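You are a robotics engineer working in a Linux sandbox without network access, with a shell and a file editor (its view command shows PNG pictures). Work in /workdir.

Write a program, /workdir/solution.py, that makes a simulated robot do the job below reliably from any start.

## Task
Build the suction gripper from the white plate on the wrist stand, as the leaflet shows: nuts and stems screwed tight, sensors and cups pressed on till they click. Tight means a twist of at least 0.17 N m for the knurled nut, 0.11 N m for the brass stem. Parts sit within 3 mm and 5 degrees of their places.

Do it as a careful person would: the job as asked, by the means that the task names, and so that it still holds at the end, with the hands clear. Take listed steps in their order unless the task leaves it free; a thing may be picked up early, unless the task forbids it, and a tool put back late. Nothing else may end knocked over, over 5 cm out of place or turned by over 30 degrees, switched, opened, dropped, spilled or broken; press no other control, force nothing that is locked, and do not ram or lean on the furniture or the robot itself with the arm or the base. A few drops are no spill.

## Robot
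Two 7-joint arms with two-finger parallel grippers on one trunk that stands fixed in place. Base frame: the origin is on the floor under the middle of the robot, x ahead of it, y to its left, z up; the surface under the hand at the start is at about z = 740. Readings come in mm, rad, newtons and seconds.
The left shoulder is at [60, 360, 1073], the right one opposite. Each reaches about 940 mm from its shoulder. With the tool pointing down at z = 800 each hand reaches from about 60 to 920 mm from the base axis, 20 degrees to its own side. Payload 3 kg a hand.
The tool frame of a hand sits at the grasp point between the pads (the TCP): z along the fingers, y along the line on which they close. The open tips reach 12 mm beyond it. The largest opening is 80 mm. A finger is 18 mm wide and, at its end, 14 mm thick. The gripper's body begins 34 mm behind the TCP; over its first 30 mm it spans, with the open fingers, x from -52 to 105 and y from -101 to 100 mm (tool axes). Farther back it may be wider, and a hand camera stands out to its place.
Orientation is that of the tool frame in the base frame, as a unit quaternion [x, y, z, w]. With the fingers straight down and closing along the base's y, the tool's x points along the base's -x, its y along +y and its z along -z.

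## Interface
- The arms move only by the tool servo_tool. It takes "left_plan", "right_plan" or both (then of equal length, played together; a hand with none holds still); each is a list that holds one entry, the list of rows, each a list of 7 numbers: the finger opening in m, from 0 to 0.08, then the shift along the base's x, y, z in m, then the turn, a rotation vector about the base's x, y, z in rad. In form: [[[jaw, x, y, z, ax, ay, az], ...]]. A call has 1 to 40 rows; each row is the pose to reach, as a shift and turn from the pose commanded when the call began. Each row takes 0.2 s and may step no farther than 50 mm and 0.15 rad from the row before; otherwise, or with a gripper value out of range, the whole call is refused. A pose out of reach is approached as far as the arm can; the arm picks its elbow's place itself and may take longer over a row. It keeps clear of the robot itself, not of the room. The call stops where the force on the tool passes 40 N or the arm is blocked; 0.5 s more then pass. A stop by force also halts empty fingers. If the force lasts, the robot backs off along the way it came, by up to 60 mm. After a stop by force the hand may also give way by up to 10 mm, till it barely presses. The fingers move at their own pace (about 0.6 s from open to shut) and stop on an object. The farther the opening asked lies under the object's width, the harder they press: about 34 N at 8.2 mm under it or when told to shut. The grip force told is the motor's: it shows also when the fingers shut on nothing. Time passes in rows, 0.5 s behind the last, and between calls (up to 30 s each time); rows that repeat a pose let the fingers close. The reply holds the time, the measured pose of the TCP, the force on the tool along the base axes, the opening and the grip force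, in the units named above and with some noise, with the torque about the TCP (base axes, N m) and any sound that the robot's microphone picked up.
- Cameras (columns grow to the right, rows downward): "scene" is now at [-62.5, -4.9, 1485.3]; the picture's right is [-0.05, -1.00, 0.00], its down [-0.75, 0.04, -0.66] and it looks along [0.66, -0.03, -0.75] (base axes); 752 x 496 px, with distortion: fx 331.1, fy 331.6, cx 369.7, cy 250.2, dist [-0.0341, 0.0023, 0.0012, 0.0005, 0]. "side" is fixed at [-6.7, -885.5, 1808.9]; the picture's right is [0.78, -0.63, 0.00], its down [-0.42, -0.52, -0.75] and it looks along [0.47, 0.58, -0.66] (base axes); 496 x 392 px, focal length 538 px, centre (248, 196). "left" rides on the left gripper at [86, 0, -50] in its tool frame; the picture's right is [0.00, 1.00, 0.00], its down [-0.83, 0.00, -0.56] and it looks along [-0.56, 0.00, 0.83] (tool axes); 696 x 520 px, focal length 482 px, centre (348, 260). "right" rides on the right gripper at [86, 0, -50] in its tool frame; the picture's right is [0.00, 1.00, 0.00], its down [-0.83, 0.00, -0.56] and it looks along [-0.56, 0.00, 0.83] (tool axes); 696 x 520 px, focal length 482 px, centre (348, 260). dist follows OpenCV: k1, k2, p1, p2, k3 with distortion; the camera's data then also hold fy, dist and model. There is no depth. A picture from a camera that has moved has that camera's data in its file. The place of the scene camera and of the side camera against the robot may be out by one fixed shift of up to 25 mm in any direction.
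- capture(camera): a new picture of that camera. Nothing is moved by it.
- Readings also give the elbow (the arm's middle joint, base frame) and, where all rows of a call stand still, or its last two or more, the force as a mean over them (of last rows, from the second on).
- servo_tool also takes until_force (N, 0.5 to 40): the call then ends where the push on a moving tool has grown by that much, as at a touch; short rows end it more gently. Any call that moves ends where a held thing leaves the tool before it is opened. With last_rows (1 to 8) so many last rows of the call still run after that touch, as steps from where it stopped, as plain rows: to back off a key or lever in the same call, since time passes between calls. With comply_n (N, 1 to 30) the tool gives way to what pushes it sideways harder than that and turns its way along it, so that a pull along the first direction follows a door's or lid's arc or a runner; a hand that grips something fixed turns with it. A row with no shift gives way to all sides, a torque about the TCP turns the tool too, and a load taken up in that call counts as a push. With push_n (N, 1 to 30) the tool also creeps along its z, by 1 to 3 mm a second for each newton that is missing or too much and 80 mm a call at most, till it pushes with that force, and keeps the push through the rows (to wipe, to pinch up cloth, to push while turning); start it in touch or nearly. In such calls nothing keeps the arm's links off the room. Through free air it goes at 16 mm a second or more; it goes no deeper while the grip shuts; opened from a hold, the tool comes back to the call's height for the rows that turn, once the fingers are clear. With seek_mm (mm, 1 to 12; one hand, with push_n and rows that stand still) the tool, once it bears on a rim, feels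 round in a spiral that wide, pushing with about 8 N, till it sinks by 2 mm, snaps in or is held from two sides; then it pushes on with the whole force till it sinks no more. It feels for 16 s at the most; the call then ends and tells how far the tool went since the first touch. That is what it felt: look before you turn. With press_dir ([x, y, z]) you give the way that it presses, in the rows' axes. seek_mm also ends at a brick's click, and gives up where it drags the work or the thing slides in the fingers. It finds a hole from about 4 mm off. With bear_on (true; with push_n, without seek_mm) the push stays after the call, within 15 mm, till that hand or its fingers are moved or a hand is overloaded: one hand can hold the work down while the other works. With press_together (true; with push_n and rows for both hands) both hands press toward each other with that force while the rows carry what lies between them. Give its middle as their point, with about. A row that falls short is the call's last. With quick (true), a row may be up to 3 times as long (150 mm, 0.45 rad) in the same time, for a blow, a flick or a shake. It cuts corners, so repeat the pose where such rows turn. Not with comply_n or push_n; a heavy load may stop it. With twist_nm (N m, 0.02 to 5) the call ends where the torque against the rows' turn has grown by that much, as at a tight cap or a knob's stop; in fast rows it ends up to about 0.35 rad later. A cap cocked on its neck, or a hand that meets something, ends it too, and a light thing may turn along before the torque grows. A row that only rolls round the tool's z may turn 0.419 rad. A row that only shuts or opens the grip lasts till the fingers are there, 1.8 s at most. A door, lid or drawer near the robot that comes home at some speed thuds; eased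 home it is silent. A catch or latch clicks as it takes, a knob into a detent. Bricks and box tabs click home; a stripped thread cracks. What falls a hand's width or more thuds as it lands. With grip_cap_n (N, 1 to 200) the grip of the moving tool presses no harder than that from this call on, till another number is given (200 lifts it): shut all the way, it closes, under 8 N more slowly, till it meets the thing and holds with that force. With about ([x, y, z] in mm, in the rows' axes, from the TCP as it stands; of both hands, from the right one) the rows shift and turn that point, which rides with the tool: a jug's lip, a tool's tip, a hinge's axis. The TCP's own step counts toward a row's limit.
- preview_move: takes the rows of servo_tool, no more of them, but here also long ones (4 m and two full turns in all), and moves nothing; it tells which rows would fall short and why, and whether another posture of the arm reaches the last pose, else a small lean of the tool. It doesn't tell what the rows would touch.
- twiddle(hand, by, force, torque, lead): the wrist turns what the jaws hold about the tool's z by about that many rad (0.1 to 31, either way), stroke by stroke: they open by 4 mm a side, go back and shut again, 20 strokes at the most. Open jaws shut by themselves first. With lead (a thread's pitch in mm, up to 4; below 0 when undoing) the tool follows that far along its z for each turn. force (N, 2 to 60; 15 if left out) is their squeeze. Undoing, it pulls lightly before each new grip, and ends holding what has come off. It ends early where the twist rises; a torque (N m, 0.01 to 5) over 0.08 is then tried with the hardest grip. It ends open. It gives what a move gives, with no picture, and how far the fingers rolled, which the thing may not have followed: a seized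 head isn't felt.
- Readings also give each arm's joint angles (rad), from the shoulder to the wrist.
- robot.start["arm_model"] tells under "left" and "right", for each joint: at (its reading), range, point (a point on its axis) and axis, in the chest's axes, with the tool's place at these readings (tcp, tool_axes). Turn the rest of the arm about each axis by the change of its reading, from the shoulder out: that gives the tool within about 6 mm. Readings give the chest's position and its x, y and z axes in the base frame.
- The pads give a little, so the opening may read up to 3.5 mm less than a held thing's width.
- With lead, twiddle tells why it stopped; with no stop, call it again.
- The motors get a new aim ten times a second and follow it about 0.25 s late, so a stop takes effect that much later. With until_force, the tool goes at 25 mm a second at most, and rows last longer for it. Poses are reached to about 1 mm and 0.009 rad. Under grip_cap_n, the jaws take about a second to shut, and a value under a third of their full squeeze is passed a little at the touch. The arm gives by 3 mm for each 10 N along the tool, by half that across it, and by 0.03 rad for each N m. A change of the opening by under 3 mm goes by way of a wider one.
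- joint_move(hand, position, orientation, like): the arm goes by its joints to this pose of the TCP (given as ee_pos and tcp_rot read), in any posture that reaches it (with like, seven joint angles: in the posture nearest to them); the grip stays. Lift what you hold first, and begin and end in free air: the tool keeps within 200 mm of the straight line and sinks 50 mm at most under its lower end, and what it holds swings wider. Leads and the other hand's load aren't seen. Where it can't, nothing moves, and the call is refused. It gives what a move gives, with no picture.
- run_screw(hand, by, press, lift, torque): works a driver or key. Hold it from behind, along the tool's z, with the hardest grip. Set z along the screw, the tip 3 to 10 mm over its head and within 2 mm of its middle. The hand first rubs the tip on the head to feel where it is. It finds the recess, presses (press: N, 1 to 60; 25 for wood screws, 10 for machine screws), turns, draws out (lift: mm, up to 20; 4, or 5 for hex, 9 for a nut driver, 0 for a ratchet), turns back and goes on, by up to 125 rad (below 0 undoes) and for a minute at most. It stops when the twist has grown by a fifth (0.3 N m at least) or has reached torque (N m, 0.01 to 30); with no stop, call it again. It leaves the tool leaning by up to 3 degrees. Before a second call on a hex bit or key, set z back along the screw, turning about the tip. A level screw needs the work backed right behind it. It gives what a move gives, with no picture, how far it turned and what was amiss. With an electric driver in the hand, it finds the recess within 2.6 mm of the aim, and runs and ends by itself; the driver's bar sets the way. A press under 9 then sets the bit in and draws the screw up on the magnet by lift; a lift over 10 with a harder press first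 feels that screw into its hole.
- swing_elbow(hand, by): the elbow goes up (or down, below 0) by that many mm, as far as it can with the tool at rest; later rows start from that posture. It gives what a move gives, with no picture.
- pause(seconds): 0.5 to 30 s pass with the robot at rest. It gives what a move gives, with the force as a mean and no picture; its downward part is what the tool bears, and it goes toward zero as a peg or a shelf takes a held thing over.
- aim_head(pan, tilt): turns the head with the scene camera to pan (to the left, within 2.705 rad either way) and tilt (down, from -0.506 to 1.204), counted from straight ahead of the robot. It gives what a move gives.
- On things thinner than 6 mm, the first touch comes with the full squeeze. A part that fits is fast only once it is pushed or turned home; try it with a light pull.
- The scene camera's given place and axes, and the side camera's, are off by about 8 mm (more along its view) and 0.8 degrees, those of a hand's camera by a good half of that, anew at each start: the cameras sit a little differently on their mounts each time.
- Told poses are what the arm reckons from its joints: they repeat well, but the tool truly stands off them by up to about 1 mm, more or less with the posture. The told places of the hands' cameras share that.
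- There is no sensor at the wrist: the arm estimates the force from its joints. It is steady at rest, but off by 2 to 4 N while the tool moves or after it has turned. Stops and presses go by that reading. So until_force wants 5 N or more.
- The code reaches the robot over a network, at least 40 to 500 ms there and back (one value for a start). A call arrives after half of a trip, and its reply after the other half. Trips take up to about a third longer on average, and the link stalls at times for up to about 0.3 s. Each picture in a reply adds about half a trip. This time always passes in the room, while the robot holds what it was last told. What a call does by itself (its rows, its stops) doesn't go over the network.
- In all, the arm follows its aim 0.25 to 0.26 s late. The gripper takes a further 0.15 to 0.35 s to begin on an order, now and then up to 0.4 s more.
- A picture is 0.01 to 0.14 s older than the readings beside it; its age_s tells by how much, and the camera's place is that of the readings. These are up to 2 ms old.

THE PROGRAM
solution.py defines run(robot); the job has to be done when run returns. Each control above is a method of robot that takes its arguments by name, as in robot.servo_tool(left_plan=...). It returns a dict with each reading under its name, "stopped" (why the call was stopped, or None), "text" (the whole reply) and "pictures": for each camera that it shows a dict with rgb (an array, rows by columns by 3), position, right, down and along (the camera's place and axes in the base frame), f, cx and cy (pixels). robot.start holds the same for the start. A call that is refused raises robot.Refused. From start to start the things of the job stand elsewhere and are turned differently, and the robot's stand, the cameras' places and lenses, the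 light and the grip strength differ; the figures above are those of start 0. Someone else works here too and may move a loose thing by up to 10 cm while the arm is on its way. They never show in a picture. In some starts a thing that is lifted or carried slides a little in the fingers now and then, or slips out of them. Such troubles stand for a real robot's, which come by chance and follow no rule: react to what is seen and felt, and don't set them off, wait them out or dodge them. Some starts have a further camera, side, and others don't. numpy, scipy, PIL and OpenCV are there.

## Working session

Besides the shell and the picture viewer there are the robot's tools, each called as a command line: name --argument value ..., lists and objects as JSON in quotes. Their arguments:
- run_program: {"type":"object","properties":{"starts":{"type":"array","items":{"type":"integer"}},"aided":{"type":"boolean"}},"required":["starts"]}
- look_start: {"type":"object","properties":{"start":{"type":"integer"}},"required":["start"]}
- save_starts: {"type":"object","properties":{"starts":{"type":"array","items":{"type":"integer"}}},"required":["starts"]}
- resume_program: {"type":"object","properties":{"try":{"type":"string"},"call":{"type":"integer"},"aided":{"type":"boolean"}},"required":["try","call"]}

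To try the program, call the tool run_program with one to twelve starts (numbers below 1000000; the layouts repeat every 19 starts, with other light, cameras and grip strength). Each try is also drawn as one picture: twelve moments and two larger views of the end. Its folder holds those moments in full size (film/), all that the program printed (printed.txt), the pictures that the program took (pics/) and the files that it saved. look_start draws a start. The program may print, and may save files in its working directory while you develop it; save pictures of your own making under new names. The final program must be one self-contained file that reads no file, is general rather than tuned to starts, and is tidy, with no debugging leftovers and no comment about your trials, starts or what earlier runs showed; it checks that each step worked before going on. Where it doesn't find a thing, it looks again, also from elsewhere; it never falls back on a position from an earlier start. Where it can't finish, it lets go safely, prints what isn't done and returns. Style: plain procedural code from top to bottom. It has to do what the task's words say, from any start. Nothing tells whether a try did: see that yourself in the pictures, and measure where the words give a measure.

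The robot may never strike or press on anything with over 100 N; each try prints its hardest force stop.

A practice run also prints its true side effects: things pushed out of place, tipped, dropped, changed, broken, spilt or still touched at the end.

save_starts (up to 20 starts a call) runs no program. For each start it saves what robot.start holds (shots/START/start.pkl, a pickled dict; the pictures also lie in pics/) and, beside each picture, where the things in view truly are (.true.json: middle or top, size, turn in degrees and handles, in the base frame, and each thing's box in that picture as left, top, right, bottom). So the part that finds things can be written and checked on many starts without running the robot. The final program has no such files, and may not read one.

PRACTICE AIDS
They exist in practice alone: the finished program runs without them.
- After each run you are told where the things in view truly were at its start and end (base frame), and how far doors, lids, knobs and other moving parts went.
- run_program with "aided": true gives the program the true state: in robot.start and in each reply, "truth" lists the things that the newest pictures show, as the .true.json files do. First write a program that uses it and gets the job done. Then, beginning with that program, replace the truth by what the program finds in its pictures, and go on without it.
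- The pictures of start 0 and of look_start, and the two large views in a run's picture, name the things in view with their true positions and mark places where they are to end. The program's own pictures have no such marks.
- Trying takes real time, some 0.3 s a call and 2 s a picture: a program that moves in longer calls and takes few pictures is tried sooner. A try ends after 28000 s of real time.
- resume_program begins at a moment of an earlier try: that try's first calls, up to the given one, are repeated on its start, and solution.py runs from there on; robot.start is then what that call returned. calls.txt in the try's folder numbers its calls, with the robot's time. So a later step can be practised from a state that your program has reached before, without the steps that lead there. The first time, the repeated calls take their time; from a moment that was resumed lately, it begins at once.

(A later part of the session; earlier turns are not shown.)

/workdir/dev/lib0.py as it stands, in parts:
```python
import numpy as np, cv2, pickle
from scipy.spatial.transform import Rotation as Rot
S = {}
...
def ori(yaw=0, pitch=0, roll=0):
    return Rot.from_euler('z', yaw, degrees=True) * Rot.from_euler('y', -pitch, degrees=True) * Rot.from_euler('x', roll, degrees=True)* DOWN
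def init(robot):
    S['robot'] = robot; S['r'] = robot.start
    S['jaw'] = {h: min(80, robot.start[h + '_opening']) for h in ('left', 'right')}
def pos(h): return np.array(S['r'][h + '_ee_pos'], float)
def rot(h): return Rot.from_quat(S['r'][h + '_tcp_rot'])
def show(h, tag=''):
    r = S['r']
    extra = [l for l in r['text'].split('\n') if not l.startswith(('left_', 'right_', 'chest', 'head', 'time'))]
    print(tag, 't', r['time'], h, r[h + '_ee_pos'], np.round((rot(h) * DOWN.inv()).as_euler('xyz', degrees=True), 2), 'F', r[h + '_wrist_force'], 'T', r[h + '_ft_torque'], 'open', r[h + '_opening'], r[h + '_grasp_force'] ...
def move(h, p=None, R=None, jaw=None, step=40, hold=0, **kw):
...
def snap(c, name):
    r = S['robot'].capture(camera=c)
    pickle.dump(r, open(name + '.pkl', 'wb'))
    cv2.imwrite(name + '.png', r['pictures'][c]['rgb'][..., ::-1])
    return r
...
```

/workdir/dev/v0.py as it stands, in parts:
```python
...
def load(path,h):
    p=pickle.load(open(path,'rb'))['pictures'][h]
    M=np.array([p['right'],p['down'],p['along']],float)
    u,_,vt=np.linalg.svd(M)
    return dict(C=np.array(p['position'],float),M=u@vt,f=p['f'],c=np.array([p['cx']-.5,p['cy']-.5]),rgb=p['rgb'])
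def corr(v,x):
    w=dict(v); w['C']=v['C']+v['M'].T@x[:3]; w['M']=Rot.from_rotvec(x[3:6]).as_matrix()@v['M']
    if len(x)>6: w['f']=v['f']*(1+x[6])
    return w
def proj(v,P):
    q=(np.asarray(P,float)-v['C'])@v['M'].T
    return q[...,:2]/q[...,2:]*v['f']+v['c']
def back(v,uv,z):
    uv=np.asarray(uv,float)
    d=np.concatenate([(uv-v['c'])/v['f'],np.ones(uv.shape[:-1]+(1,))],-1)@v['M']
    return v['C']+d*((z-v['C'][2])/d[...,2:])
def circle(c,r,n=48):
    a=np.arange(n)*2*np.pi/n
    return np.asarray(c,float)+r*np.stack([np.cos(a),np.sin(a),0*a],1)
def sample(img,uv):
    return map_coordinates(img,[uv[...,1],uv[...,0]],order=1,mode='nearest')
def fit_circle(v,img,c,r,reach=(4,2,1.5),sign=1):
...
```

View /tmp/a.png

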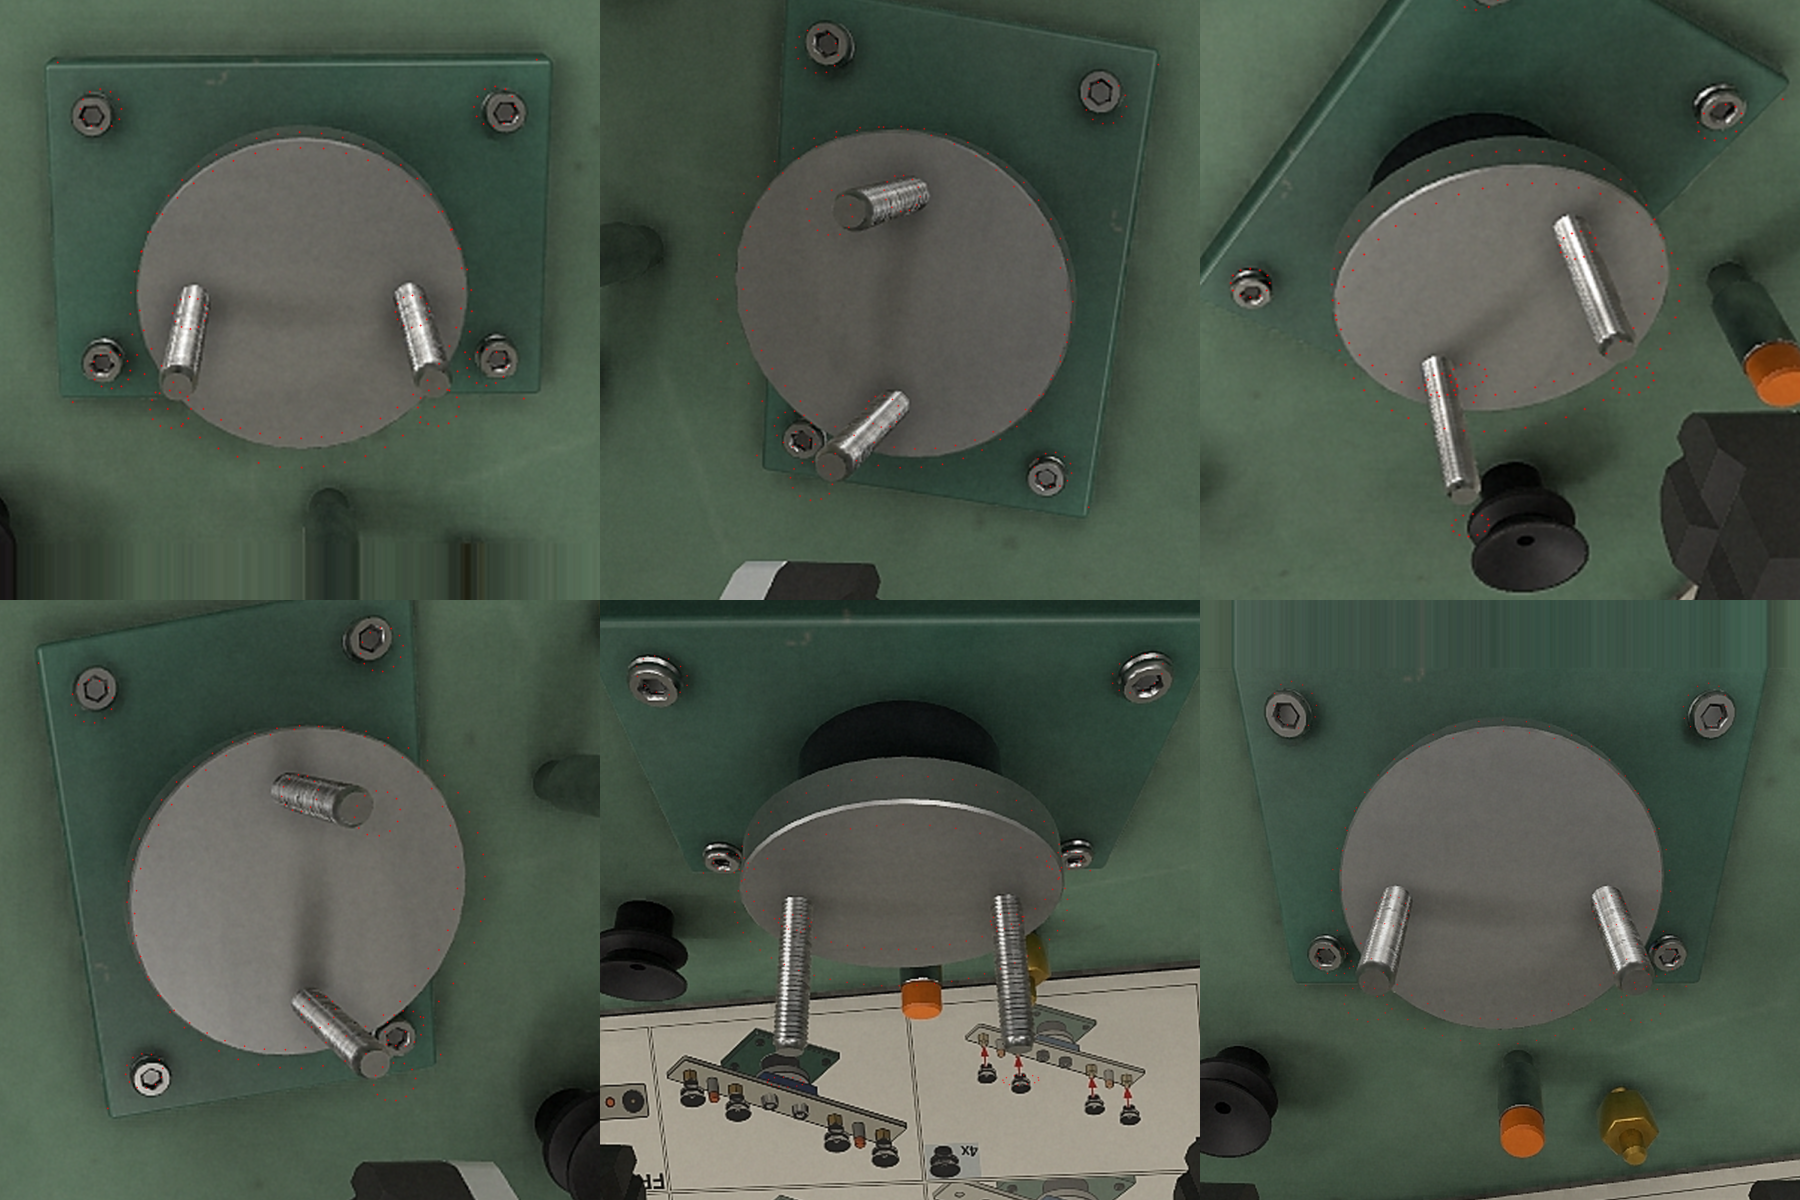

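```bash
cd /workdir/dev; cat >> v0.py <<'EOF'
def edges(img,p,n,R,sign=0):
    s=np.arange(-R,R+.01,.25)
    q=p[:,None]+n[:,None]*s[None,:,None]
    if img.ndim==3:
        g=np.sqrt(sum((sample(img[...,c],q+n[:,None]*.7)-sample(img[...,c],q-n[:,None]*.7))**2 for c in range(3)))
    else:
        g=sample(img,q+n[:,None]*.7)-sample(img,q-n[:,None]*.7); g=g*sign if sign else abs(g)
    k=g.argmax(1); w=np.clip(g-0.6*g.max(1)[:,None],0,None)*(abs(s[None]-s[k][:,None])<1.3)+1e-9
    return p+n*((w*s).sum(1)/w.sum(1))[:,None],g.max(1)
def normals(p):
    t=np.roll(p,-1,0)-np.roll(p,1,0); n=np.stack([t[:,1],-t[:,0]],1); n/=np.linalg.norm(n,axis=1)[:,None]
    return -n if (n*(p-p.mean(0))).sum()<0 else n
def fitc(V,x,reach=(4,3,2,1.5),feat=lambda v:v['rgb'].astype(np.float32),sign=0,n=60):
    x=np.array(x,float)
    for R in reach:
        O=[]
        for v in V:
            p=proj(v,circle(x[:3],x[3],n)); N=normals(p); e,g=edges(feat(v),p,N,R,sign); O.append((v,e,N))
        s=least_squares(lambda x:np.concatenate([((proj(v,circle(x[:3],x[3],n))-e)*N).sum(1) for v,e,N in O]),x,loss='cauchy',f_scale=.5); x=s.x
    return x.round(2),np.median(abs(s.fun)).round(2)
def overlay(v,curves,c,rad,size=500,gam=.7):
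    k=4
    im=cv2.resize((255*(v['rgb']/255.)**gam).astype(np.uint8),None,fx=k,fy=k,interpolation=cv2.INTER_CUBIC)
    r=int(rad*v['f']/np.linalg.norm(v['C']-c)*k)
    for P in curves:
        for p in proj(v,P): cv2.circle(im,tuple(np.round((p+.5)*k-.5).astype(int)),max(1,int(r/size*2.2)),(255,0,0),-1)
    m=proj(v,c)*k
    return cv2.resize(cv2.getRectSubPix(im,(2*r,2*r),tuple(m)),(size,size),interpolation=cv2.INTER_AREA)[...,::-1]
EOF
cat > geo2.py <<'EOF'
from v0 import *
xr=np.load('/tmp/xr.npy')
V=[corr(load(f'../runs/005_start0/{n}.pkl','right'),xr) for n in ['cal0','cal1','cal2','cal3','cal4','cal5','cal6','stand']]+[corr(load(f'../runs/004_start0/{n}.pkl','right'),xr) for n in ['stand0','stand1']]
c=np.array([661.2,-99.6,0])
print(fitc(V,[661.2,-99.6,790,41.5]))
for s in (-1,1):
    print('stud',fitc(V,[661.2,-99.6+26*s,828.5,3.5],n=16))
    for t in (-1,1): print(fitc(V,[661.2+38*t,-99.6+53*s,754,5],n=16))
cur=[circle(c+[0,0,790],42),circle(c+[0,0,778],42)]+[circle(c+[0,26*s,z],4,12) for s in (-1,1) for z in (790,829)]
ims=[overlay(V[i],cur,c+[0,0,800],55) for i in (3,7,9)]
v=corr(load(f'../runs/005_start0/cup.pkl','right'),xr);v2=corr(load(f'../runs/005_start0/cup2.pkl','right'),xr)
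x,e=fitc([v,v2],[645,-271.6,770,18.5],reach=(6,4,2,1.5));print('cup',x,e)
c=np.r_[x[:2],740]
cur=[circle(c+[0,0,z],r,24) for z,r in [(30,18.5),(18,17.5),(0,10.5)]]
ims+=[overlay(w,cur,c+[0,0,15],25) for w in (v,v2)]
v=corr(load(f'../runs/005_start0/spacer.pkl','right'),xr)
for uv in [(407,192),(308,304)]:
    print(fit_circle(v,v['rgb'][...,2].astype(np.float32),back(v,uv,758),4.7))
ims+=[overlay(v,[],np.array([708,-378,758]),55)]
cv2.imwrite('/tmp/a.png',np.vstack([np.hstack(ims[:3]),np.hstack(ims[3:])]))
EOF
python3 geo2.py
```

```text
(array([660.68, -99.35, 789.83,  39.53]), np.float64(0.47))
stud (array([ 660.61, -125.02,  829.08,    3.04]), np.float64(0.4))
(array([ 623.97, -155.02,  753.91,    4.5 ]), np.float64(0.77))
(array([ 696.68, -153.7 ,  754.95,    4.13]), np.float64(0.66))
stud (array([660.46, -73.51, 828.9 ,   3.19]), np.float64(0.52))
(array([624.05, -44.27, 753.11,   4.58]), np.float64(0.78))
(array([696.88, -44.89, 753.46,   4.29]), np.float64(0.84))
cup [ 645.39 -271.37  769.91   18.9 ] 0.2
(array([ 687.89091202, -361.90142502,  758.        ]), np.float64(4.818136491674326), np.float64(0.12709961853276663))
(array([ 729.22626546, -392.61818837,  758.        ]), np.float64(4.769191500378216), np.float64(0.14311223161122744))
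```

View /tmp/a.png

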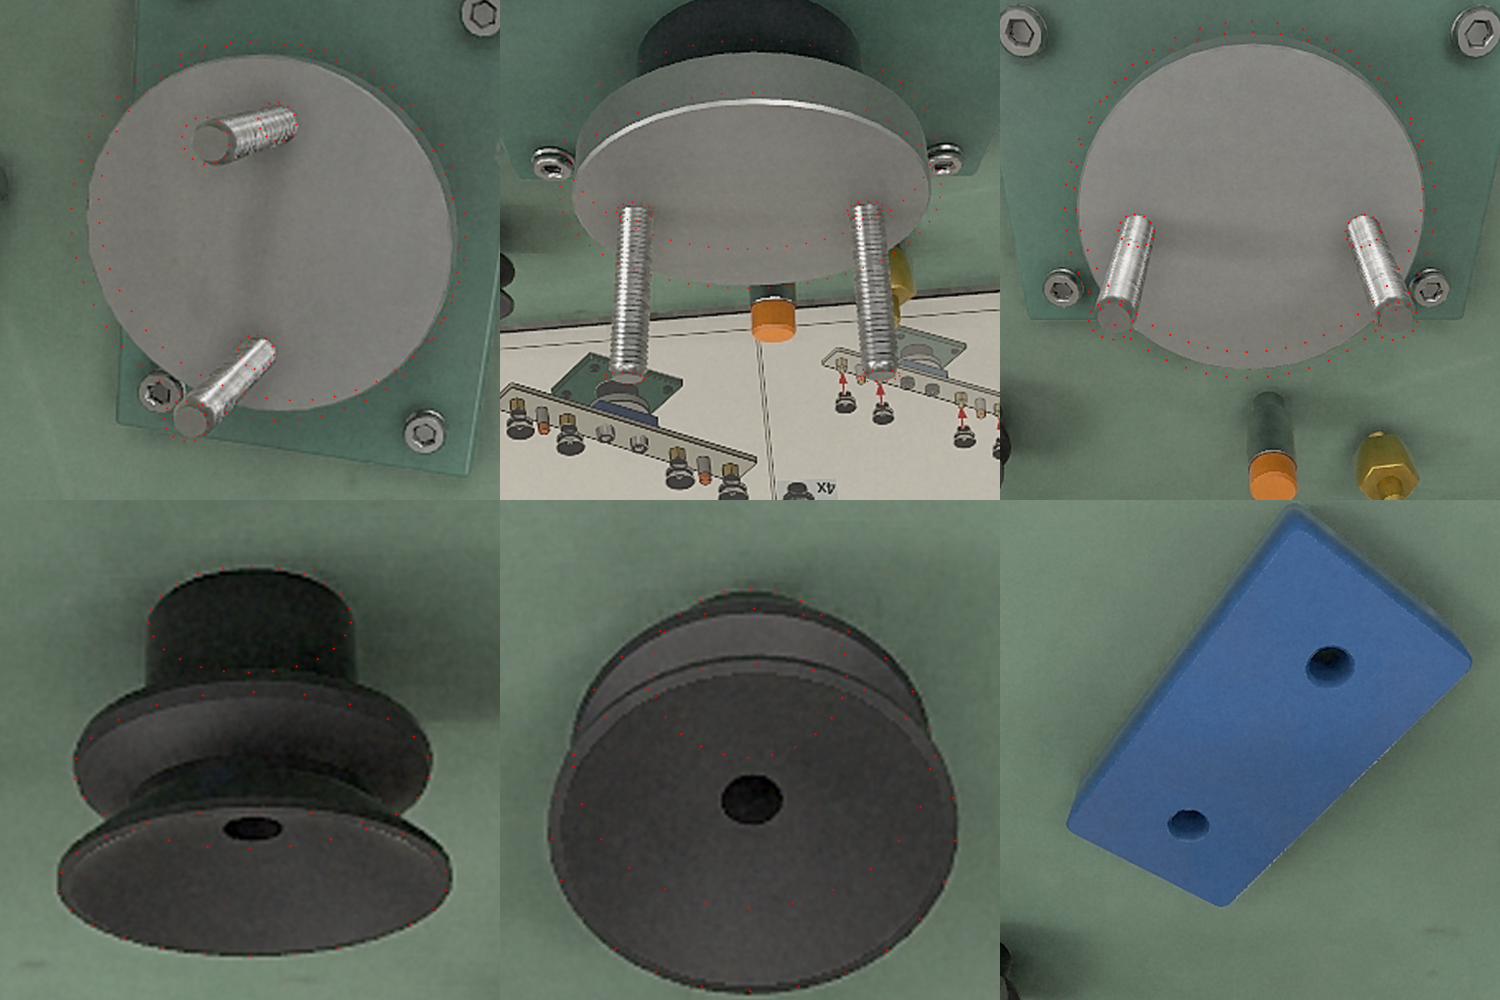

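```bash
cd /workdir/dev; cat > col.py <<'EOF'
from v0 import *
import json,glob
np.set_printoptions(precision=2,suppress=True,linewidth=200)
D={}
for s in list(range(21))+[38]:
    for h in ('left','right'):
        v=load(f'../shots/{s}/start.pkl',h); im=cv2.GaussianBlur(v['rgb'].astype(np.float32),(0,0),1.0)
        top=im[:360].reshape(-1,3); g=top[(top[:,1]>1.08*top[:,0])]
        tb=np.median(g,0); D.setdefault('table raw',[]).append([tb[0]/tb[1],tb[2]/tb[1],tb[1]])
        n=im/tb
        q=g/tb; D.setdefault('table spread',[]).append([np.percentile(q[:,0]/q[:,1],90),np.percentile(q[:,2]/q[:,1],90),np.median(abs(v['rgb'][:360,:,1]-im[:360,:,1]))*1.5])
        for t in json.load(open(f'../shots/{s}/pics/000_{h}.true.json'))['things']:
            l,tp,r,b=t['box']
            if b>360 or r-l<8 or b-tp<8: continue
            P=n[tp:b,l:r].reshape(-1,3); c=np.stack([P[:,0]/P[:,1],P[:,2]/P[:,1],P[:,1]],1)
            d=np.hypot(np.log(c[:,0]),np.log(c[:,1])); k=d>np.percentile(d,88 if 'sensor' in t['name'] else 70)
            D.setdefault(t['name'],[]).append(np.median(c[k],0))
for k,a in D.items(): print(k,len(a),np.percentile(a,[0,5,50,95,100],axis=0).T.tolist().__repr__() and np.percentile(a,[0,5,50,95,100],axis=0).T.ravel())
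for n in 'cal0 cal1 cal6 stand cup spacer'.split():
    v=load(f'../runs/005_start0/{n}.pkl','right'); top=v['rgb'][:360].reshape(-1,3).astype(float); print(n,np.median(top[top[:,1]>1.08*top[:,0]],0),np.median(top[top[:,0]>130],0),v['rgb'].mean())
EOF
python3 col.py; python3 -c "
import cv2,numpy as np
a=[cv2.imread(f'/workdir/shots/{s}/pics/000_scene.png') for s in range(12,19)]
a=[x[70:350,130:650] for x in a]; a+=[cv2.resize(cv2.imread('/workdir/shots/7/pics/000_right.png')[200:340,440:696],(520,280),interpolation=cv2.INTER_CUBIC),cv2.resize(cv2.imread('/workdir/shots/4/pics/000_left.png')[170:310,120:380],(520,280),interpolation=cv2.INTER_CUBIC)]
cv2.imwrite('/tmp/a.png',np.vstack([np.hstack(a[i*3:i*3+3]) for i in range(3)]))"
```

```text
Traceback (most recent call last):
  File "/workdir/dev/col.py", line 13, in <module>
    l,tp,r,b=t['box']
             ~^^^^^^^
KeyError: 'box'
```

View /tmp/a.png

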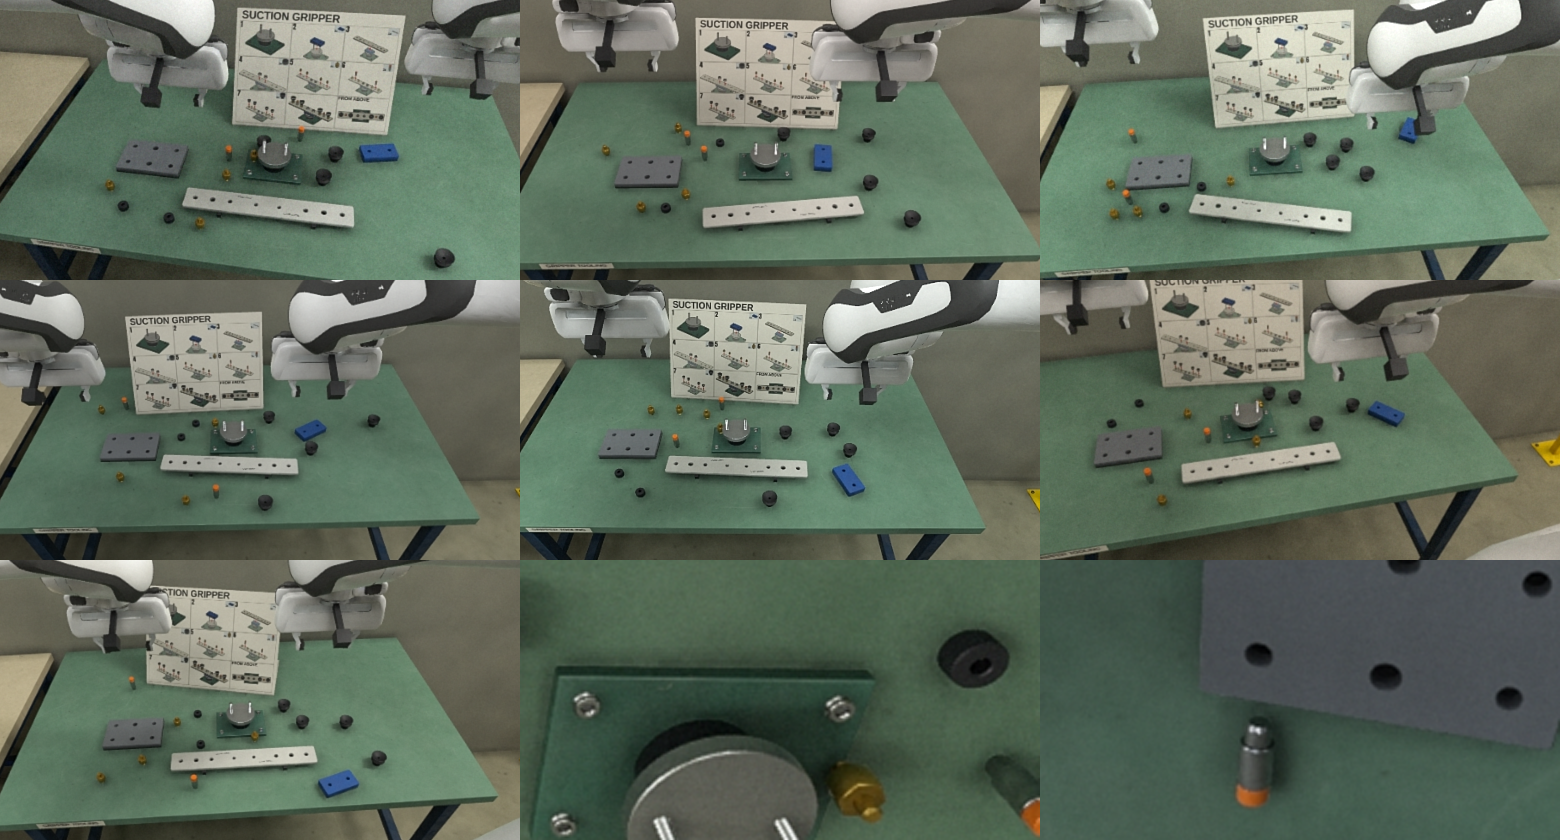

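```bash
cd /workdir/dev; sed -i "s/l,tp,r,b=t\['box'\]/l,tp,r,b=t.get('box',[0,0,0,0])/" col.py; python3 col.py; cd ..; cat >> dev/lib0.py <<'EOF'
def settle(h,p,R,n=3):
    for i in range(n):
        move(h,p,R)
        if np.linalg.norm(pos(h)-p)<0.25 and (R*rot(h).inv()).magnitude()<0.004: break
def shift(h,d,**kw): return move(h,pos(h)+d,**kw)
def truth(c,name,tag):
    r=snap(c,tag); print('TRUTH',tag,[(t['centre'],t['yaw'],t['tilt']) for t in r['truth'] if name in t['name']])
def call(h,f,**kw):
    S['r']=getattr(S['robot'],f)(**kw); show(h,f); return S['r']
EOF
sed -i "s/, 'q', r\[h+'_joint angles'\]//; s/('left_', 'right_', 'chest', 'head', 'time')/('left', 'right', 'chest', 'head', 'time')/" dev/lib0.py
cat dev/lib0.py > solution.py; cat >> solution.py <<'EOF'
def run(robot):
    init(robot); h='right'
    move('left', [450, 450, 1050])
    print(robot.preview_move(right_plan=[[[0.08,0.2,0,-0.3,0,0,0],[0.08,0.5,0,-0.3,0,0,0]]]))
    print(robot.preview_move(right_plan=[[[0.08,0.2,0,-0.3,0,0,0],[0.08,0.2,0,-0.3,0,0,4.0]]]))
    print(robot.preview_move(right_plan=[[[0.08,0.2,0,-0.3,0,0,0],[0.08,0.2,0,-0.3,0,0,-3.0]]]))
    R=ori(-37)
    move(h,[708.6,-377.3,830],R)
    settle(h,[708.6,-377.3,790],R); settle(h,[708.6,-377.3,755],R)
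    move(h,jaw=0); shift(h,[0,0,120]); truth(h,'spacer','sp_held')
    R=ori(-90)
    move(h,[660.6,-99.3,870],R); settle(h,[660.6,-99.3,849],R); truth(h,'spacer','sp_above')
    shift(h,[0,0,-50],until_force=8); truth(h,'spacer','sp_on')
    move(h,jaw=80); shift(h,[0,0,80])
    move(h,[521,-99.5,870],R);settle(h,[521,-99.5,790],R); settle(h,[521,-99.5,757],R)
    move(h,jaw=0); shift(h,[0,0,110]); truth(h,'white','pl_held')
    move(h,[660.6,-99.3,860],R); settle(h,[660.6,-99.3,839],R); truth(h,'white','pl_above')
    shift(h,[0,0,-32],until_force=8); truth(h,'white','pl_on')
    move(h,jaw=80); shift(h,[0,0,80])
    R=ori(0)
    move(h,[431.7,-102.5,890],R,jaw=50);settle(h,[431.7,-102.5,790],R); settle(h,[431.7,-102.5,755],R)
    move(h,jaw=0); shift(h,[0,0,110]); truth(h,'nut','nut_held')
    move(h,[660.6,-125.3,865],R); settle(h,[660.6,-125.3,849],R); truth(h,'nut','nut_above')
    shift(h,[0,0,-20],until_force=8); truth(h,'nut','nut_on')
    for i in range(3):
        call(h,'twiddle',hand=h,by=6.28,lead=1.25,force=15,torque=0.22); truth(h,'nut',f'nut_tw{i}')
    print(S['r']['text'], list(S['r']))
EOF
```

```text
table raw 44 [  0.73   0.73   0.78   0.82   0.83   0.75   0.77   0.82   0.86   0.89  82.17  87.11 109.22 135.79 151.76]
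table spread 44 [1.01 1.02 1.02 1.04 1.21 1.01 1.01 1.02 1.02 1.2  0.64 0.65 1.02 1.9  1.94]
white tool plate 37 [1.26 1.28 1.29 1.3  1.31 1.1  1.13 1.15 1.16 1.17 0.8  1.4  1.58 1.7  1.85]
knurled nut 37 [1.13 1.24 1.26 1.28 1.28 1.18 1.24 1.26 1.27 1.28 0.19 0.29 0.36 0.46 0.5 ]
brass stem 65 [1.41 1.55 1.64 1.68 1.69 0.35 0.37 0.41 0.48 0.51 0.53 0.57 0.68 0.85 0.95]
stem holder 21 [1.24 1.24 1.26 1.26 1.26 1.21 1.21 1.23 1.24 1.24 0.75 0.84 0.92 0.97 0.97]
plate rest 34 [1.24 1.28 1.29 1.3  1.31 1.13 1.14 1.15 1.17 1.19 0.39 0.53 1.55 1.72 1.74]
spacer block 16 [0.71 0.71 0.74 0.81 0.88 1.87 1.95 2.04 2.08 2.08 0.59 0.61 0.68 0.83 1.05]
part sensor 38 [1.45 2.3  2.5  2.55 2.57 0.34 0.34 0.38 0.53 0.96 0.66 0.74 0.94 1.03 1.05]
suction cup 71 [1.2  1.27 1.29 1.3  1.32 1.07 1.19 1.21 1.22 1.23 0.16 0.31 0.37 0.45 0.5 ]
cal0 [ 82. 102.  82.] [180. 175. 163.] 103.86903827733569
cal1 [ 85. 105.  85.] [188. 184. 171.] 107.17121923813734
cal6 [ 81. 101.  82.] [171. 167. 154.] 111.44742576628353
stand [67. 83. 67.] [161. 155. 140.] 89.26875828912466
cup [71. 90. 73.] [165. 159. 147.] 81.79552018862364
spacer [75. 94. 80.] [nan nan nan] 78.89029343501326
numpy/_core/fromnumeric.py:3860: RuntimeWarning: Mean of empty slice.
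  return _methods._mean(a, axis=axis, dtype=dtype,
numpy/_core/_methods.py:136: RuntimeWarning: invalid value encountered in divide
  ret = um.true_divide(
```

run_program --starts '[0]' --aided true

```text
start 0: the program ran to its end; ended at 157 s after 65 calls; force stops 0; side effects: none; picture: runs/006_start0/film.png
truly, at the start (base frame, mm): spacer block middle [708.0, -378.0, 749.0], turned -37.0 degrees; white tool plate middle [520.0, -100.0, 756.0], turned -90.0 degrees; knurled nut middle [554.0, 322.0, 747.0], turned 35.0 degrees; knurled nut middle [431.0, -103.0, 747.0], turned 70.0 degrees; brass stem middle [588.0, 63.0, 757.0], turned 93.0 degrees; brass stem middle [731.0, 90.0, 757.0], turned -7.0 degrees; brass stem middle [443.0, 230.0, 757.0], turned 15.0 degrees; brass stem middle [769.0, -49.0, 757.0], turned -20.0 degrees; part sensor middle [750.0, -91.0, 762.0], turned -29.0 degrees; part sensor middle [734.0, 355.0, 762.0], turned -154.0 degrees; suction cup middle [644.0, -272.0, 755.0], turned -127.0 degrees; suction cup middle [514.0, -337.0, 755.0], turned 83.0 degrees; suction cup middle [754.0, -200.0, 755.0], turned -4.0 degrees; suction cup middle [796.0, -465.0, 755.0], turned -170.0 degrees; stem holder middle [640.0, 205.0, 748.0], turned -90.0 degrees; plate rest middle [520.0, -100.0, 746.0], turned -90.0 degrees
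truly, at the end (base frame, mm): spacer block middle [661.0, -100.0, 799.0], turned -90.0 degrees; white tool plate middle [660.0, -100.0, 812.0], turned -90.0 degrees; knurled nut middle [554.0, 322.0, 747.0], turned 35.0 degrees; knurled nut middle [660.0, -126.0, 827.0], turned 89.0 degrees; brass stem middle [588.0, 63.0, 757.0], turned 93.0 degrees; brass stem middle [731.0, 90.0, 757.0], turned -7.0 degrees; brass stem middle [443.0, 230.0, 757.0], turned 15.0 degrees; brass stem middle [769.0, -49.0, 757.0], turned -20.0 degrees; part sensor middle [750.0, -91.0, 762.0], turned -29.0 degrees; part sensor middle [734.0, 355.0, 762.0], turned -154.0 degrees; suction cup middle [644.0, -272.0, 755.0], turned -127.0 degrees; suction cup middle [514.0, -337.0, 755.0], turned 83.0 degrees; suction cup middle [754.0, -200.0, 755.0], turned -4.0 degrees; suction cup middle [796.0, -465.0, 755.0], turned -170.0 degrees; plate rest middle [520.0, -100.0, 746.0], turned -90.0 degrees; leaflet middle [932.0, -144.0, 873.0], turned -79.0 degrees
en 23.6 33.6 stop stopped in row 1 (right hand): the force on the tool changed by as much as was asked; the commanded pose now lies on the row's line, as far along as the tool got ["stopped in row 1 (right hand): the force on the tool changed by as much as was asked; the commanded pose now lies on the row's line, as far along as the tool got"] []
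TRUTH nut_on [([554.0, 322.0, 747.0], 35.0, 0), ([661.0, -125.0, 835.0], 71.0, 1)]
twiddle t 95.7 right [659.9, -126.1, 841.8] [-0.23  0.46 -0.46] F [-0.3, 0.8, 0.1] T [-0.02, 0.08, 0.01] open 38.1 0.1 stop None ['fingers rolled: 6.283', 'strokes: 4'] []
TRUTH nut_tw0 [([554.0, 322.0, 747.0], 35.0, 0), ([660.0, -126.0, 830.0], 72.0, 0)]
twiddle t 126.0 right [660.4, -126.0, 841.0] [-0.34  0.23 -0.46] F [-1.4, -2.0, 0.0] T [0.26, -0.07, -0.02] open 38.1 0.1 stop None ['fingers rolled: 6.283', 'strokes: 4'] []
TRUTH nut_tw1 [([554.0, 322.0, 747.0], 35.0, 0), ([660.0, -126.0, 828.0], 74.0, 0)]
twiddle t 156.8 right [660.3, -125.8, 840.5] [-0.35  0.57 -0.46] F [0.4, -2.0, 0.4] T [0.23, 0.13, -0.09] open 37.6 0.1 stop None ['fingers rolled: 6.283', 'strokes: 4'] []
TRUTH nut_tw2 [([554.0, 322.0, 747.0], 35.0, 0), ([660.0, -126.0, 827.0], 89.0, 0)]
time: 156.8
left_ee_pos: [450.4, 448.9, 1049.4]
left_tcp_rot: [0.0, 1.0, 0.0, 0.0]
left_wrist_force: [0.4, -0.4, 2.4]
left_mean force: [0.38, -0.28, 2.5]
left_ft_torque: [0.16, 0.03, -0.05]
left_opening: 80.1
left_grasp_force: 0.0
left_joint angles: [0.079, -0.443, -0.29, 2.566, -0.145, 1.007, -0.106]
left_elbow: [-2.0, 387.9, 1391.9]
right_ee_pos: [660.3, -125.8, 840.5]
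right_tcp_rot: [0.004, 1.0, -0.003, -0.005]
right_wrist_force: [0.4, -2.0, 0.4]
right_mean force: [0.42, -2.24, 0.38]
right_ft_torque: [0.23, 0.13, -0.09]
right_opening: 37.6
right_grasp_force: 0.1
right_joint angles: [0.387, 0.6, -0.016, 1.834, 0.014, 0.717, 0.372]
right_elbow: [289.0, -268.0, 1287.0]
chest position: [0.1, 0.0, 1073.1]
chest axes: [[1.0, 0.0, 0.0], [0.0, 1.0, 0.0], [0.0, 0.0, 1.0]]
head pan, tilt: [-0.049, 0.85]
fingers rolled: 6.283
strokes: 4 ['stopped', 'text', 'time', 'left_ee_pos', 'left_tcp_rot', 'left_wrist_force', 'left_mean force', 'left_ft_torque', 'left_opening', 'left_grasp_force', 'left_joint angles', 'left_elbow', 'right_ee_pos', 'right_tcp_rot', 'right_wrist_force', 'right_mean force', 'right_ft_torque', 'right_opening', 'right_grasp_force', 'right_joint angles', 'right_elbow', 'chest position', 'chest axes', 'head pan, tilt', 'fingers rolled', 'strokes', 'truth', 'pictures']
```

```bash
cd /workdir; cut -c1-600 runs/006_start0/printed.txt | head -75
```

```text
move t 3.0 left [450.5, 448.9, 1049.2] [0. 0. 0.] F [-0.3, -0.5, 3.1] T [0.01, -0.01, -0.13] open 80.1 0.0 stop None [] []
{'stopped': None, 'text': 'right hand would fall short: row 2 (row 2: the arm is stretched; short by 155.0 mm and 0.0 rad; no clear posture reaches the last pose from here)', 'right hand would fall short': 'row 2 (row 2: the arm is stretched; short by 155.0 mm and 0.0 rad; no clear posture reaches the last pose from here)', 'truth': [{'name': 'spacer block', 'centre': [708.0, -378.0, 749.0], 'size': [90.0, 48.0, 18.0], 'yaw': -37.0, 'tilt': 0, 'foot_top_z': [740.0, 758.0]}, {'name': 'white tool plate', 'centre': [520.0, -100.0, 756.0], 'size': [380.0, 56.0, 8.0], 'yaw': -90.0, 'tilt': 0, 'foot
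{'stopped': None, 'text': 'every row is in reach', 'every row is in reach': '', 'truth': [{'name': 'spacer block', 'centre': [708.0, -378.0, 749.0], 'size': [90.0, 48.0, 18.0], 'yaw': -37.0, 'tilt': 0, 'foot_top_z': [740.0, 758.0]}, {'name': 'white tool plate', 'centre': [520.0, -100.0, 756.0], 'size': [380.0, 56.0, 8.0], 'yaw': -90.0, 'tilt': 0, 'foot_top_z': [752.0, 760.0]}, {'name': 'knurled nut', 'centre': [554.0, 322.0, 747.0], 'size': [23.0, 23.0, 14.0], 'yaw': 35.0, 'tilt': 0, 'foot_top_z': [740.0, 754.0]}, {'name': 'knurled nut', 'centre': [431.0, -103.0, 747.0], 'size': [23.0, 23.0, 1
{'stopped': None, 'text': 'right hand would fall short: row 2 (row 2: joint 7 at its end (1 is at the shoulder); short by 0.0 mm and 0.489 rad; another posture of the arm reaches the last pose)', 'right hand would fall short': 'row 2 (row 2: joint 7 at its end (1 is at the shoulder); short by 0.0 mm and 0.489 rad; another posture of the arm reaches the last pose)', 'truth': [{'name': 'spacer block', 'centre': [708.0, -378.0, 749.0], 'size': [90.0, 48.0, 18.0], 'yaw': -37.0, 'tilt': 0, 'foot_top_z': [740.0, 758.0]}, {'name': 'white tool plate', 'centre': [520.0, -100.0, 756.0], 'size': [380.0, 
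move t 6.3 right [708.5, -377.4, 831.1] [  0.07   0.14 -36.83] F [-3.9, -0.9, 5.0] T [0.17, -0.46, 0.11] open 80.1 0.1 stop None [] []
move t 7.4 right [708.9, -377.4, 789.4] [  0.07   0.14 -36.83] F [-2.6, -1.2, 3.5] T [0.16, -0.28, 0.12] open 80.1 0.0 stop None [] []
move t 8.3 right [708.7, -377.3, 789.2] [ -0.29  -0.22 -37.3 ] F [-3.2, -1.8, 2.7] T [0.24, -0.34, 0.15] open 80.1 0.1 stop None [] []
move t 9.2 right [707.9, -377.4, 790.4] [  0.07   0.14 -36.83] F [-3.0, -2.1, 2.9] T [0.17, -0.31, 0.14] open 80.1 0.3 stop None [] []
move t 10.2 right [708.6, -377.3, 754.9] [  0.11   0.04 -37.34] F [-2.6, -0.2, 3.3] T [-0.04, -0.19, 0.09] open 80.1 0.0 stop None [] []
move t 11.1 right [708.8, -376.9, 754.8] [ -0.29  -0.22 -36.83] F [-3.4, -0.6, 2.9] T [-0.01, -0.29, 0.2] open 80.1 0.1 stop None [] []
move t 12.0 right [708.8, -377.0, 754.7] [  0.22   0.07 -36.83] F [-3.2, -0.8, 2.6] T [0.0, -0.2, 0.19] open 80.1 0.1 stop None [] []
move t 13.8 right [708.8, -376.9, 754.8] [  0.11   0.04 -36.83] F [-3.2, 0.0, 3.2] T [-0.05, -0.25, 0.25] open 47.8 33.9 stop None [] []
move t 15.1 right [708.0, -377.7, 874.0] [ -0.04   0.11 -36.83] F [-4.3, -0.1, 1.1] T [0.01, -0.39, 0.25] open 47.8 33.3 stop None [] []
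TRUTH sp_held [([709.0, -377.0, 870.0], -37.0, 0)]
move t 17.7 right [661.8, -98.9, 871.5] [ 2.400e-01 -8.000e-02 -8.968e+01] F [-4.2, -2.9, 3.2] T [0.37, -0.42, 0.25] open 47.8 33.8 stop None [] []
move t 18.6 right [659.6, -99.2, 849.3] [ 2.400e-01 -8.000e-02 -9.008e+01] F [-1.8, -4.5, 1.5] T [0.45, -0.39, 0.3] open 47.8 33.9 stop None [] []
move t 19.5 right [661.0, -99.4, 848.2] [-2.400e-01 -8.000e-02 -9.049e+01] F [-2.9, -1.7, 1.6] T [0.29, -0.43, 0.24] open 47.8 33.9 stop None [] []
move t 20.4 right [660.9, -99.6, 849.0] [ 8.e-02 -8.e-02 -9.e+01] F [-3.1, -2.8, 2.3] T [0.33, -0.5, 0.31] open 47.8 34.2 stop None [] []
TRUTH sp_above [([661.0, -99.0, 843.0], -90.0, 0)]
move t 23.6 right [660.9, -99.9, 805.0] [  0.16   0.32 -90.  ] F [-0.5, -0.9, 0.4] T [0.06, -0.14, 0.05] open 47.8 33.6 stop stopped in row 2 (right hand): the force on the tool changed by as much as was asked; the commanded pose now lies on the row's line, as far along as the tool got ["stopped in row 2 (right hand): the force on the tool changed by as much as was asked; the commanded pose now lies on the row's line, as far along as the tool got"] []
TRUTH sp_on [([661.0, -100.0, 799.0], -90.0, 0)]
move t 25.2 right [660.9, -99.9, 805.2] [  0.16   0.32 -90.  ] F [-0.2, -0.6, 2.1] T [0.06, 0.05, -0.02] open 79.7 0.1 stop None [] []
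move t 26.3 right [661.0, -99.9, 884.8] [  0.16   0.32 -90.16] F [-0.3, -0.6, -0.1] T [-0.01, 0.14, -0.08] open 79.7 0.1 stop None [] []
move t 27.8 right [520.9, -99.3, 870.2] [  0.    -0.16 -90.  ] F [0.0, -1.3, 1.0] T [0.2, 0.07, 0.05] open 79.7 0.0 stop None [] []
move t 29.1 right [520.6, -99.2, 790.7] [ -0.16   0.   -90.  ] F [-0.9, -0.8, 0.6] T [0.11, -0.05, -0.07] open 79.7 0.1 stop None [] []
move t 30.0 right [520.8, -99.6, 789.2] [ -0.16   0.   -90.  ] F [-1.9, 0.0, -0.2] T [0.07, -0.12, 0.03] open 79.7 0.0 stop None [] []
move t 30.9 right [521.2, -99.6, 790.1] [ 2.400e-01 -8.000e-02 -8.968e+01] F [-2.0, 0.7, -0.6] T [0.06, -0.14, -0.12] open 79.7 0.1 stop None [] []
move t 31.8 right [521.3, -99.6, 757.6] [ -0.32  -0.   -90.16] F [-0.8, -0.6, 0.4] T [-0.05, -0.01, 0.01] open 79.7 0.0 stop None [] []
move t 32.6 right [520.6, -99.4, 756.3] [ 2.400e-01 -8.000e-02 -9.016e+01] F [0.7, 1.1, -0.2] T [-0.06, 0.14, -0.21] open 79.7 0.0 stop None [] []
move t 33.7 right [521.0, -99.3, 756.8] [  0.16  -0.   -89.6 ] F [1.1, 0.9, 0.2] T [0.04, 0.33, -0.22] open 79.7 0.0 stop None [] []
move t 35.5 right [520.9, -99.4, 756.7] [  0.16  -0.   -89.6 ] F [0.4, 0.5, 0.0] T [-0.07, 0.19, -0.1] open 55.8 34.4 stop None [] []
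move t 37.6 right [522.0, -99.1, 867.4] [ 2.40e-01 -8.00e-02 -8.96e+01] F [-2.1, -0.5, -3.3] T [0.02, -0.18, 0.0] open 55.8 33.8 stop None [] []
TRUTH pl_held [([522.0, -100.0, 866.0], -90.0, 0)]
move t 39.5 right [659.8, -99.1, 859.4] [-8.0e-02  4.1e-01 -9.0e+01] F [-1.9, -0.9, -4.0] T [0.04, -0.09, -0.02] open 55.8 33.9 stop None [] []
move t 40.4 right [661.0, -98.9, 839.2] [-8.000e-02 -8.000e-02 -9.016e+01] F [-0.4, -1.5, -2.3] T [0.17, 0.06, -0.14] open 55.8 33.8 stop None [] []
move t 42.1 right [660.4, -100.1, 838.9] [-2.4e-01 -8.0e-02 -9.0e+01] F [-1.4, -0.9, -2.1] T [0.12, -0.09, -0.06] open 55.8 34.2 stop None [] []
move t 43.0 right [660.1, -99.0, 839.4] [ 2.4e-01 -8.0e-02 -9.0e+01] F [-2.3, -1.1, -2.5] T [0.18, -0.12, -0.08] open 55.8 33.7 stop None [] []
TRUTH pl_above [([660.0, -100.0, 838.0], -90.0, 0)]
move t 45.6 right [660.6, -99.5, 812.8] [ 2.4e-01 -8.0e-02 -9.0e+01] F [1.0, -0.2, -5.4] T [-0.01, 0.14, -0.19] open 55.8 33.9 stop stopped in row 1 (right hand): the force on the tool changed by as much as was asked; the commanded pose now lies on the row's line, as far along as the tool got ["stopped in row 1 (right hand): the force on the tool changed by as much as was asked; the commanded pose now lies on the row's line, as far along as the tool got"] []
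TRUTH pl_on [([660.0, -100.0, 812.0], -90.0, 0)]
move t 47.0 right [660.7, -99.4, 813.0] [  0.32   0.   -90.  ] F [0.9, 0.3, -3.0] T [-0.16, 0.02, -0.06] open 79.7 0.1 stop None [] []
move t 48.1 right [660.3, -99.8, 892.1] [  0.16   0.   -90.08] F [1.0, -1.2, -1.0] T [0.09, 0.1, -0.04] open 79.7 0.1 stop None [] []
move t 51.2 right [432.0, -101.9, 891.2] [ 0.11 -0.34  0.23] F [4.1, 4.5, -4.6] T [-0.45, 0.36, -0.14] open 49.8 0.1 stop None [] []
move t 52.5 right [431.7, -102.8, 789.5] [-0.11  0.23 -0.11] F [5.5, 4.1, -3.1] T [-0.53, 0.63, -0.31] open 49.8 0.0 stop None [] []
move t 53.4 right [431.7, -102.9, 789.5] [-0.11  0.11 -0.  ] F [5.6, 4.3, -3.2] T [-0.59, 0.6, -0.29] open 49.8 0.1 stop None [] []
move t 54.2 right [431.6, -101.9, 790.9] [-0.11  0.11 -0.11] F [6.0, 4.0, -4.1] T [-0.47, 0.72, -0.15] open 49.8 0.0 stop None [] []
move t 55.1 right [431.3, -103.2, 754.3] [0.23 0.   0.  ] F [3.6, 4.3, -3.4] T [-0.45, 0.51, -0.1] open 49.8 0.0 stop None [] []
move t 56.1 right [432.3, -102.2, 755.3] [ 0.23 -0.11  0.11] F [5.0, 4.4, -3.4] T [-0.45, 0.6, -0.22] open 49.8 0.1 stop None [] []
move t 57.0 right [431.1, -101.7, 755.0] [-0.34  0.    0.11] F [3.9, 5.4, -1.0] T [-0.61, 0.43, -0.27] open 49.8 0.1 stop None [] []
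move t 58.8 right [431.2, -101.7, 754.9] [-0.34 -0.11  0.11] F [3.7, 5.2, -1.7] T [-0.61, 0.36, -0.26] open 23.6 34.0 stop None [] []
move t 60.1 right [431.4, -102.0, 865.1] [-0.34  0.    0.  ] F [3.1, 4.3, -4.7] T [-0.63, 0.32, -0.18] open 23.6 33.9 stop None [] []
TRUTH nut_held [([554.0, 322.0, 747.0], 35.0, 0), ([432.0, -102.0, 857.0], 71.0, 0)]
move t 62.3 right [660.9, -125.7, 864.3] [ 0.11 -0.23  0.23] F [3.0, 6.1, -4.7] T [-0.67, 0.35, -0.37] open 23.6 33.5 stop None [] []
move t 63.2 right [660.1, -125.2, 849.5] [ 0.11  0.23 -0.34] F [3.9, 5.2, -3.6] T [-0.55, 0.41, -0.33] open 23.6 33.5 stop None [] []
move t 64.1 right [660.8, -125.2, 849.4] [ 0.11 -0.34  0.11] F [2.8, 5.0, -4.3] T [-0.44, 0.33, -0.33] open 23.6 34.5 stop None [] []
move t 65.0 right [660.8, -125.2, 849.0] [-0.46  0.34  0.11] F [3.5, 4.8, -4.5] T [-0.57, 0.33, -0.27] open 23.6 33.2 stop None [] []
TRUTH nut_above [([554.0, 322.0, 747.0], 35.0, 0), ([661.0, -125.0, 841.0], 71.0, 1)]
move t 66.6 right [660.7, -125.0, 843.0] [-0.46  0.34  0.11] F [0.4, 0.8, -0.3] T [0.01, 0.19, 0.0] open 23.6 33.6 stop stopped in row 1 (right hand): the force on the tool changed by as much as was asked; the commanded pose now lies on the row's line, as far along as the tool got ["stopped in row 1 (right hand): the force on the tool changed by as much as was asked; the commanded pose now lies on the row's line, as far along as the tool got"] []
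TRUTH nut_on [([554.0, 322.0, 747.0], 35.0, 0), ([661.0, -125.0, 835.0], 71.0, 1)]
twiddle t 95.7 right [659.9, -126.1, 841.8] [-0.23  0.46 -0.46] F [-0.3, 0.8, 0.1] T [-0.02, 0.08, 0.01] open 38.1 0.1 stop None ['fingers rolled: 6.283', 'strokes: 4'] []
TRUTH nut_tw0 [([554.0, 322.0, 747.0], 35.0, 0), ([660.0, -126.0, 830.0], 72.0, 0)]
twiddle t 126.0 right [660.4, -126.0, 841.0] [-0.34  0.23 -0.46] F [-1.4, -2.0, 0.0] T [0.26, -0.07, -0.02] open 38.1 0.1 stop None ['fingers rolled: 6.283', 'strokes: 4'] []
TRUTH nut_tw1 [([554.0, 322.0, 747.0], 35.0, 0), ([660.0, -126.0, 828.0], 74.0, 0)]
twiddle t 156.8 right [660.3, -125.8, 840.5] [-0.35  0.57 -0.46] F [0.4, -2.0, 0.4] T [0.23, 0.13, -0.09] open 37.6 0.1 stop None ['fingers rolled: 6.283', 'strokes: 4'] []
TRUTH nut_tw2 [([554.0, 322.0, 747.0], 35.0, 0), ([660.0, -126.0, 827.0], 89.0, 0)]
time: 156.8
left_ee_pos: [450.4, 448.9, 1049.4]
left_tcp_rot: [0.0, 1.0, 0.0, 0.0]
left_wrist_force: [0.4, -0.4, 2.4]
left_mean force: [0.38, -0.28, 2.5]
left_ft_torque: [0.16, 0.03, -0.05]
left_opening: 80.1
left_grasp_force: 0.0
left_joint angles: [0.079, -0.443, -0.29, 2.566, -0.145, 1.007, -0.106]
left_elbow: [-2.0, 387.9, 1391.9]
```

```bash
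cd /workdir; tail -5 runs/006_start0/calls.txt | cut -c1-200; cat >> dev/lib0.py <<'EOF'
def rows(h,rs,tag='rows',**kw):
    S['jaw'][h]=rs[-1][0]
    rs=[[float(r[0])/1000,*[float(v)/1000 for v in r[1:4]],*[float(v) for v in r[4:]]] for r in rs]
    S['r']=S['robot'].servo_tool(**{h+'_plan':[rs]},**kw); show(h,tag); return S['r']
def jaw(h,j,**kw): return rows(h,[[j,0,0,0,0,0,0]],'jaw',**kw)
def roll(h,a,n,dz=0,**kw): return rows(h,[[S['jaw'][h],0,0,dz*k/n,0,0,-a*k/n] for k in range(1,n+1)],'roll',**kw)
def allow(h): return S['r'][h+" joints allow a turn about the tool's z of"]
EOF
sed -i "s/'stop', r\['stopped'\], extra/extra/; s/^import numpy as np, cv2, pickle/import numpy as np, cv2, pickle\nnp.set_printoptions(suppress=True)/" dev/lib0.py
cat dev/lib0.py > solution.py; cat >> solution.py <<'EOF'
def run(robot):
    init(robot); h='right'
    for d in [0.01,-0.01,0.1,-0.1,0.3,-0.3,1,-1,3,-3]:
        rows(h,[[38,d,0,0,0,0,0]],f'd{d}')
    move(h,[660.3,-125.8,831],ori(0))
    print(allow(h),S['r']['right_joint angles'])
    roll(h,-3.6,9)
    print(allow(h),S['r']['right_joint angles'])
    for i in range(7):
        jaw(h,0,grip_cap_n=15)
        r=roll(h,5.0,12,-1,twist_nm=0.3)
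        print(S['r']['right_joint angles'])
        call(h,'pause',seconds=0.5)
        jaw(h,32)
        truth(h,'nut',f'n{i}')
        if r['stopped']: break
        roll(h,-5.0,12,1)
    for cap,tw in [(15,0.3),(200,0.3),(200,0.5),(200,0.8),(200,1.5)]:
        roll(h,-0.6,2)
        jaw(h,0,grip_cap_n=cap)
        r=roll(h,0.6,15,0,twist_nm=tw)
        call(h,'pause',seconds=0.5)
        jaw(h,32)
        truth(h,'nut',f't{cap}_{tw}')
EOF
```

```text
61 95.9 s capture
62 126.0 s twiddle
63 126.2 s capture
64 156.8 s twiddle
65 157.0 s capture
```

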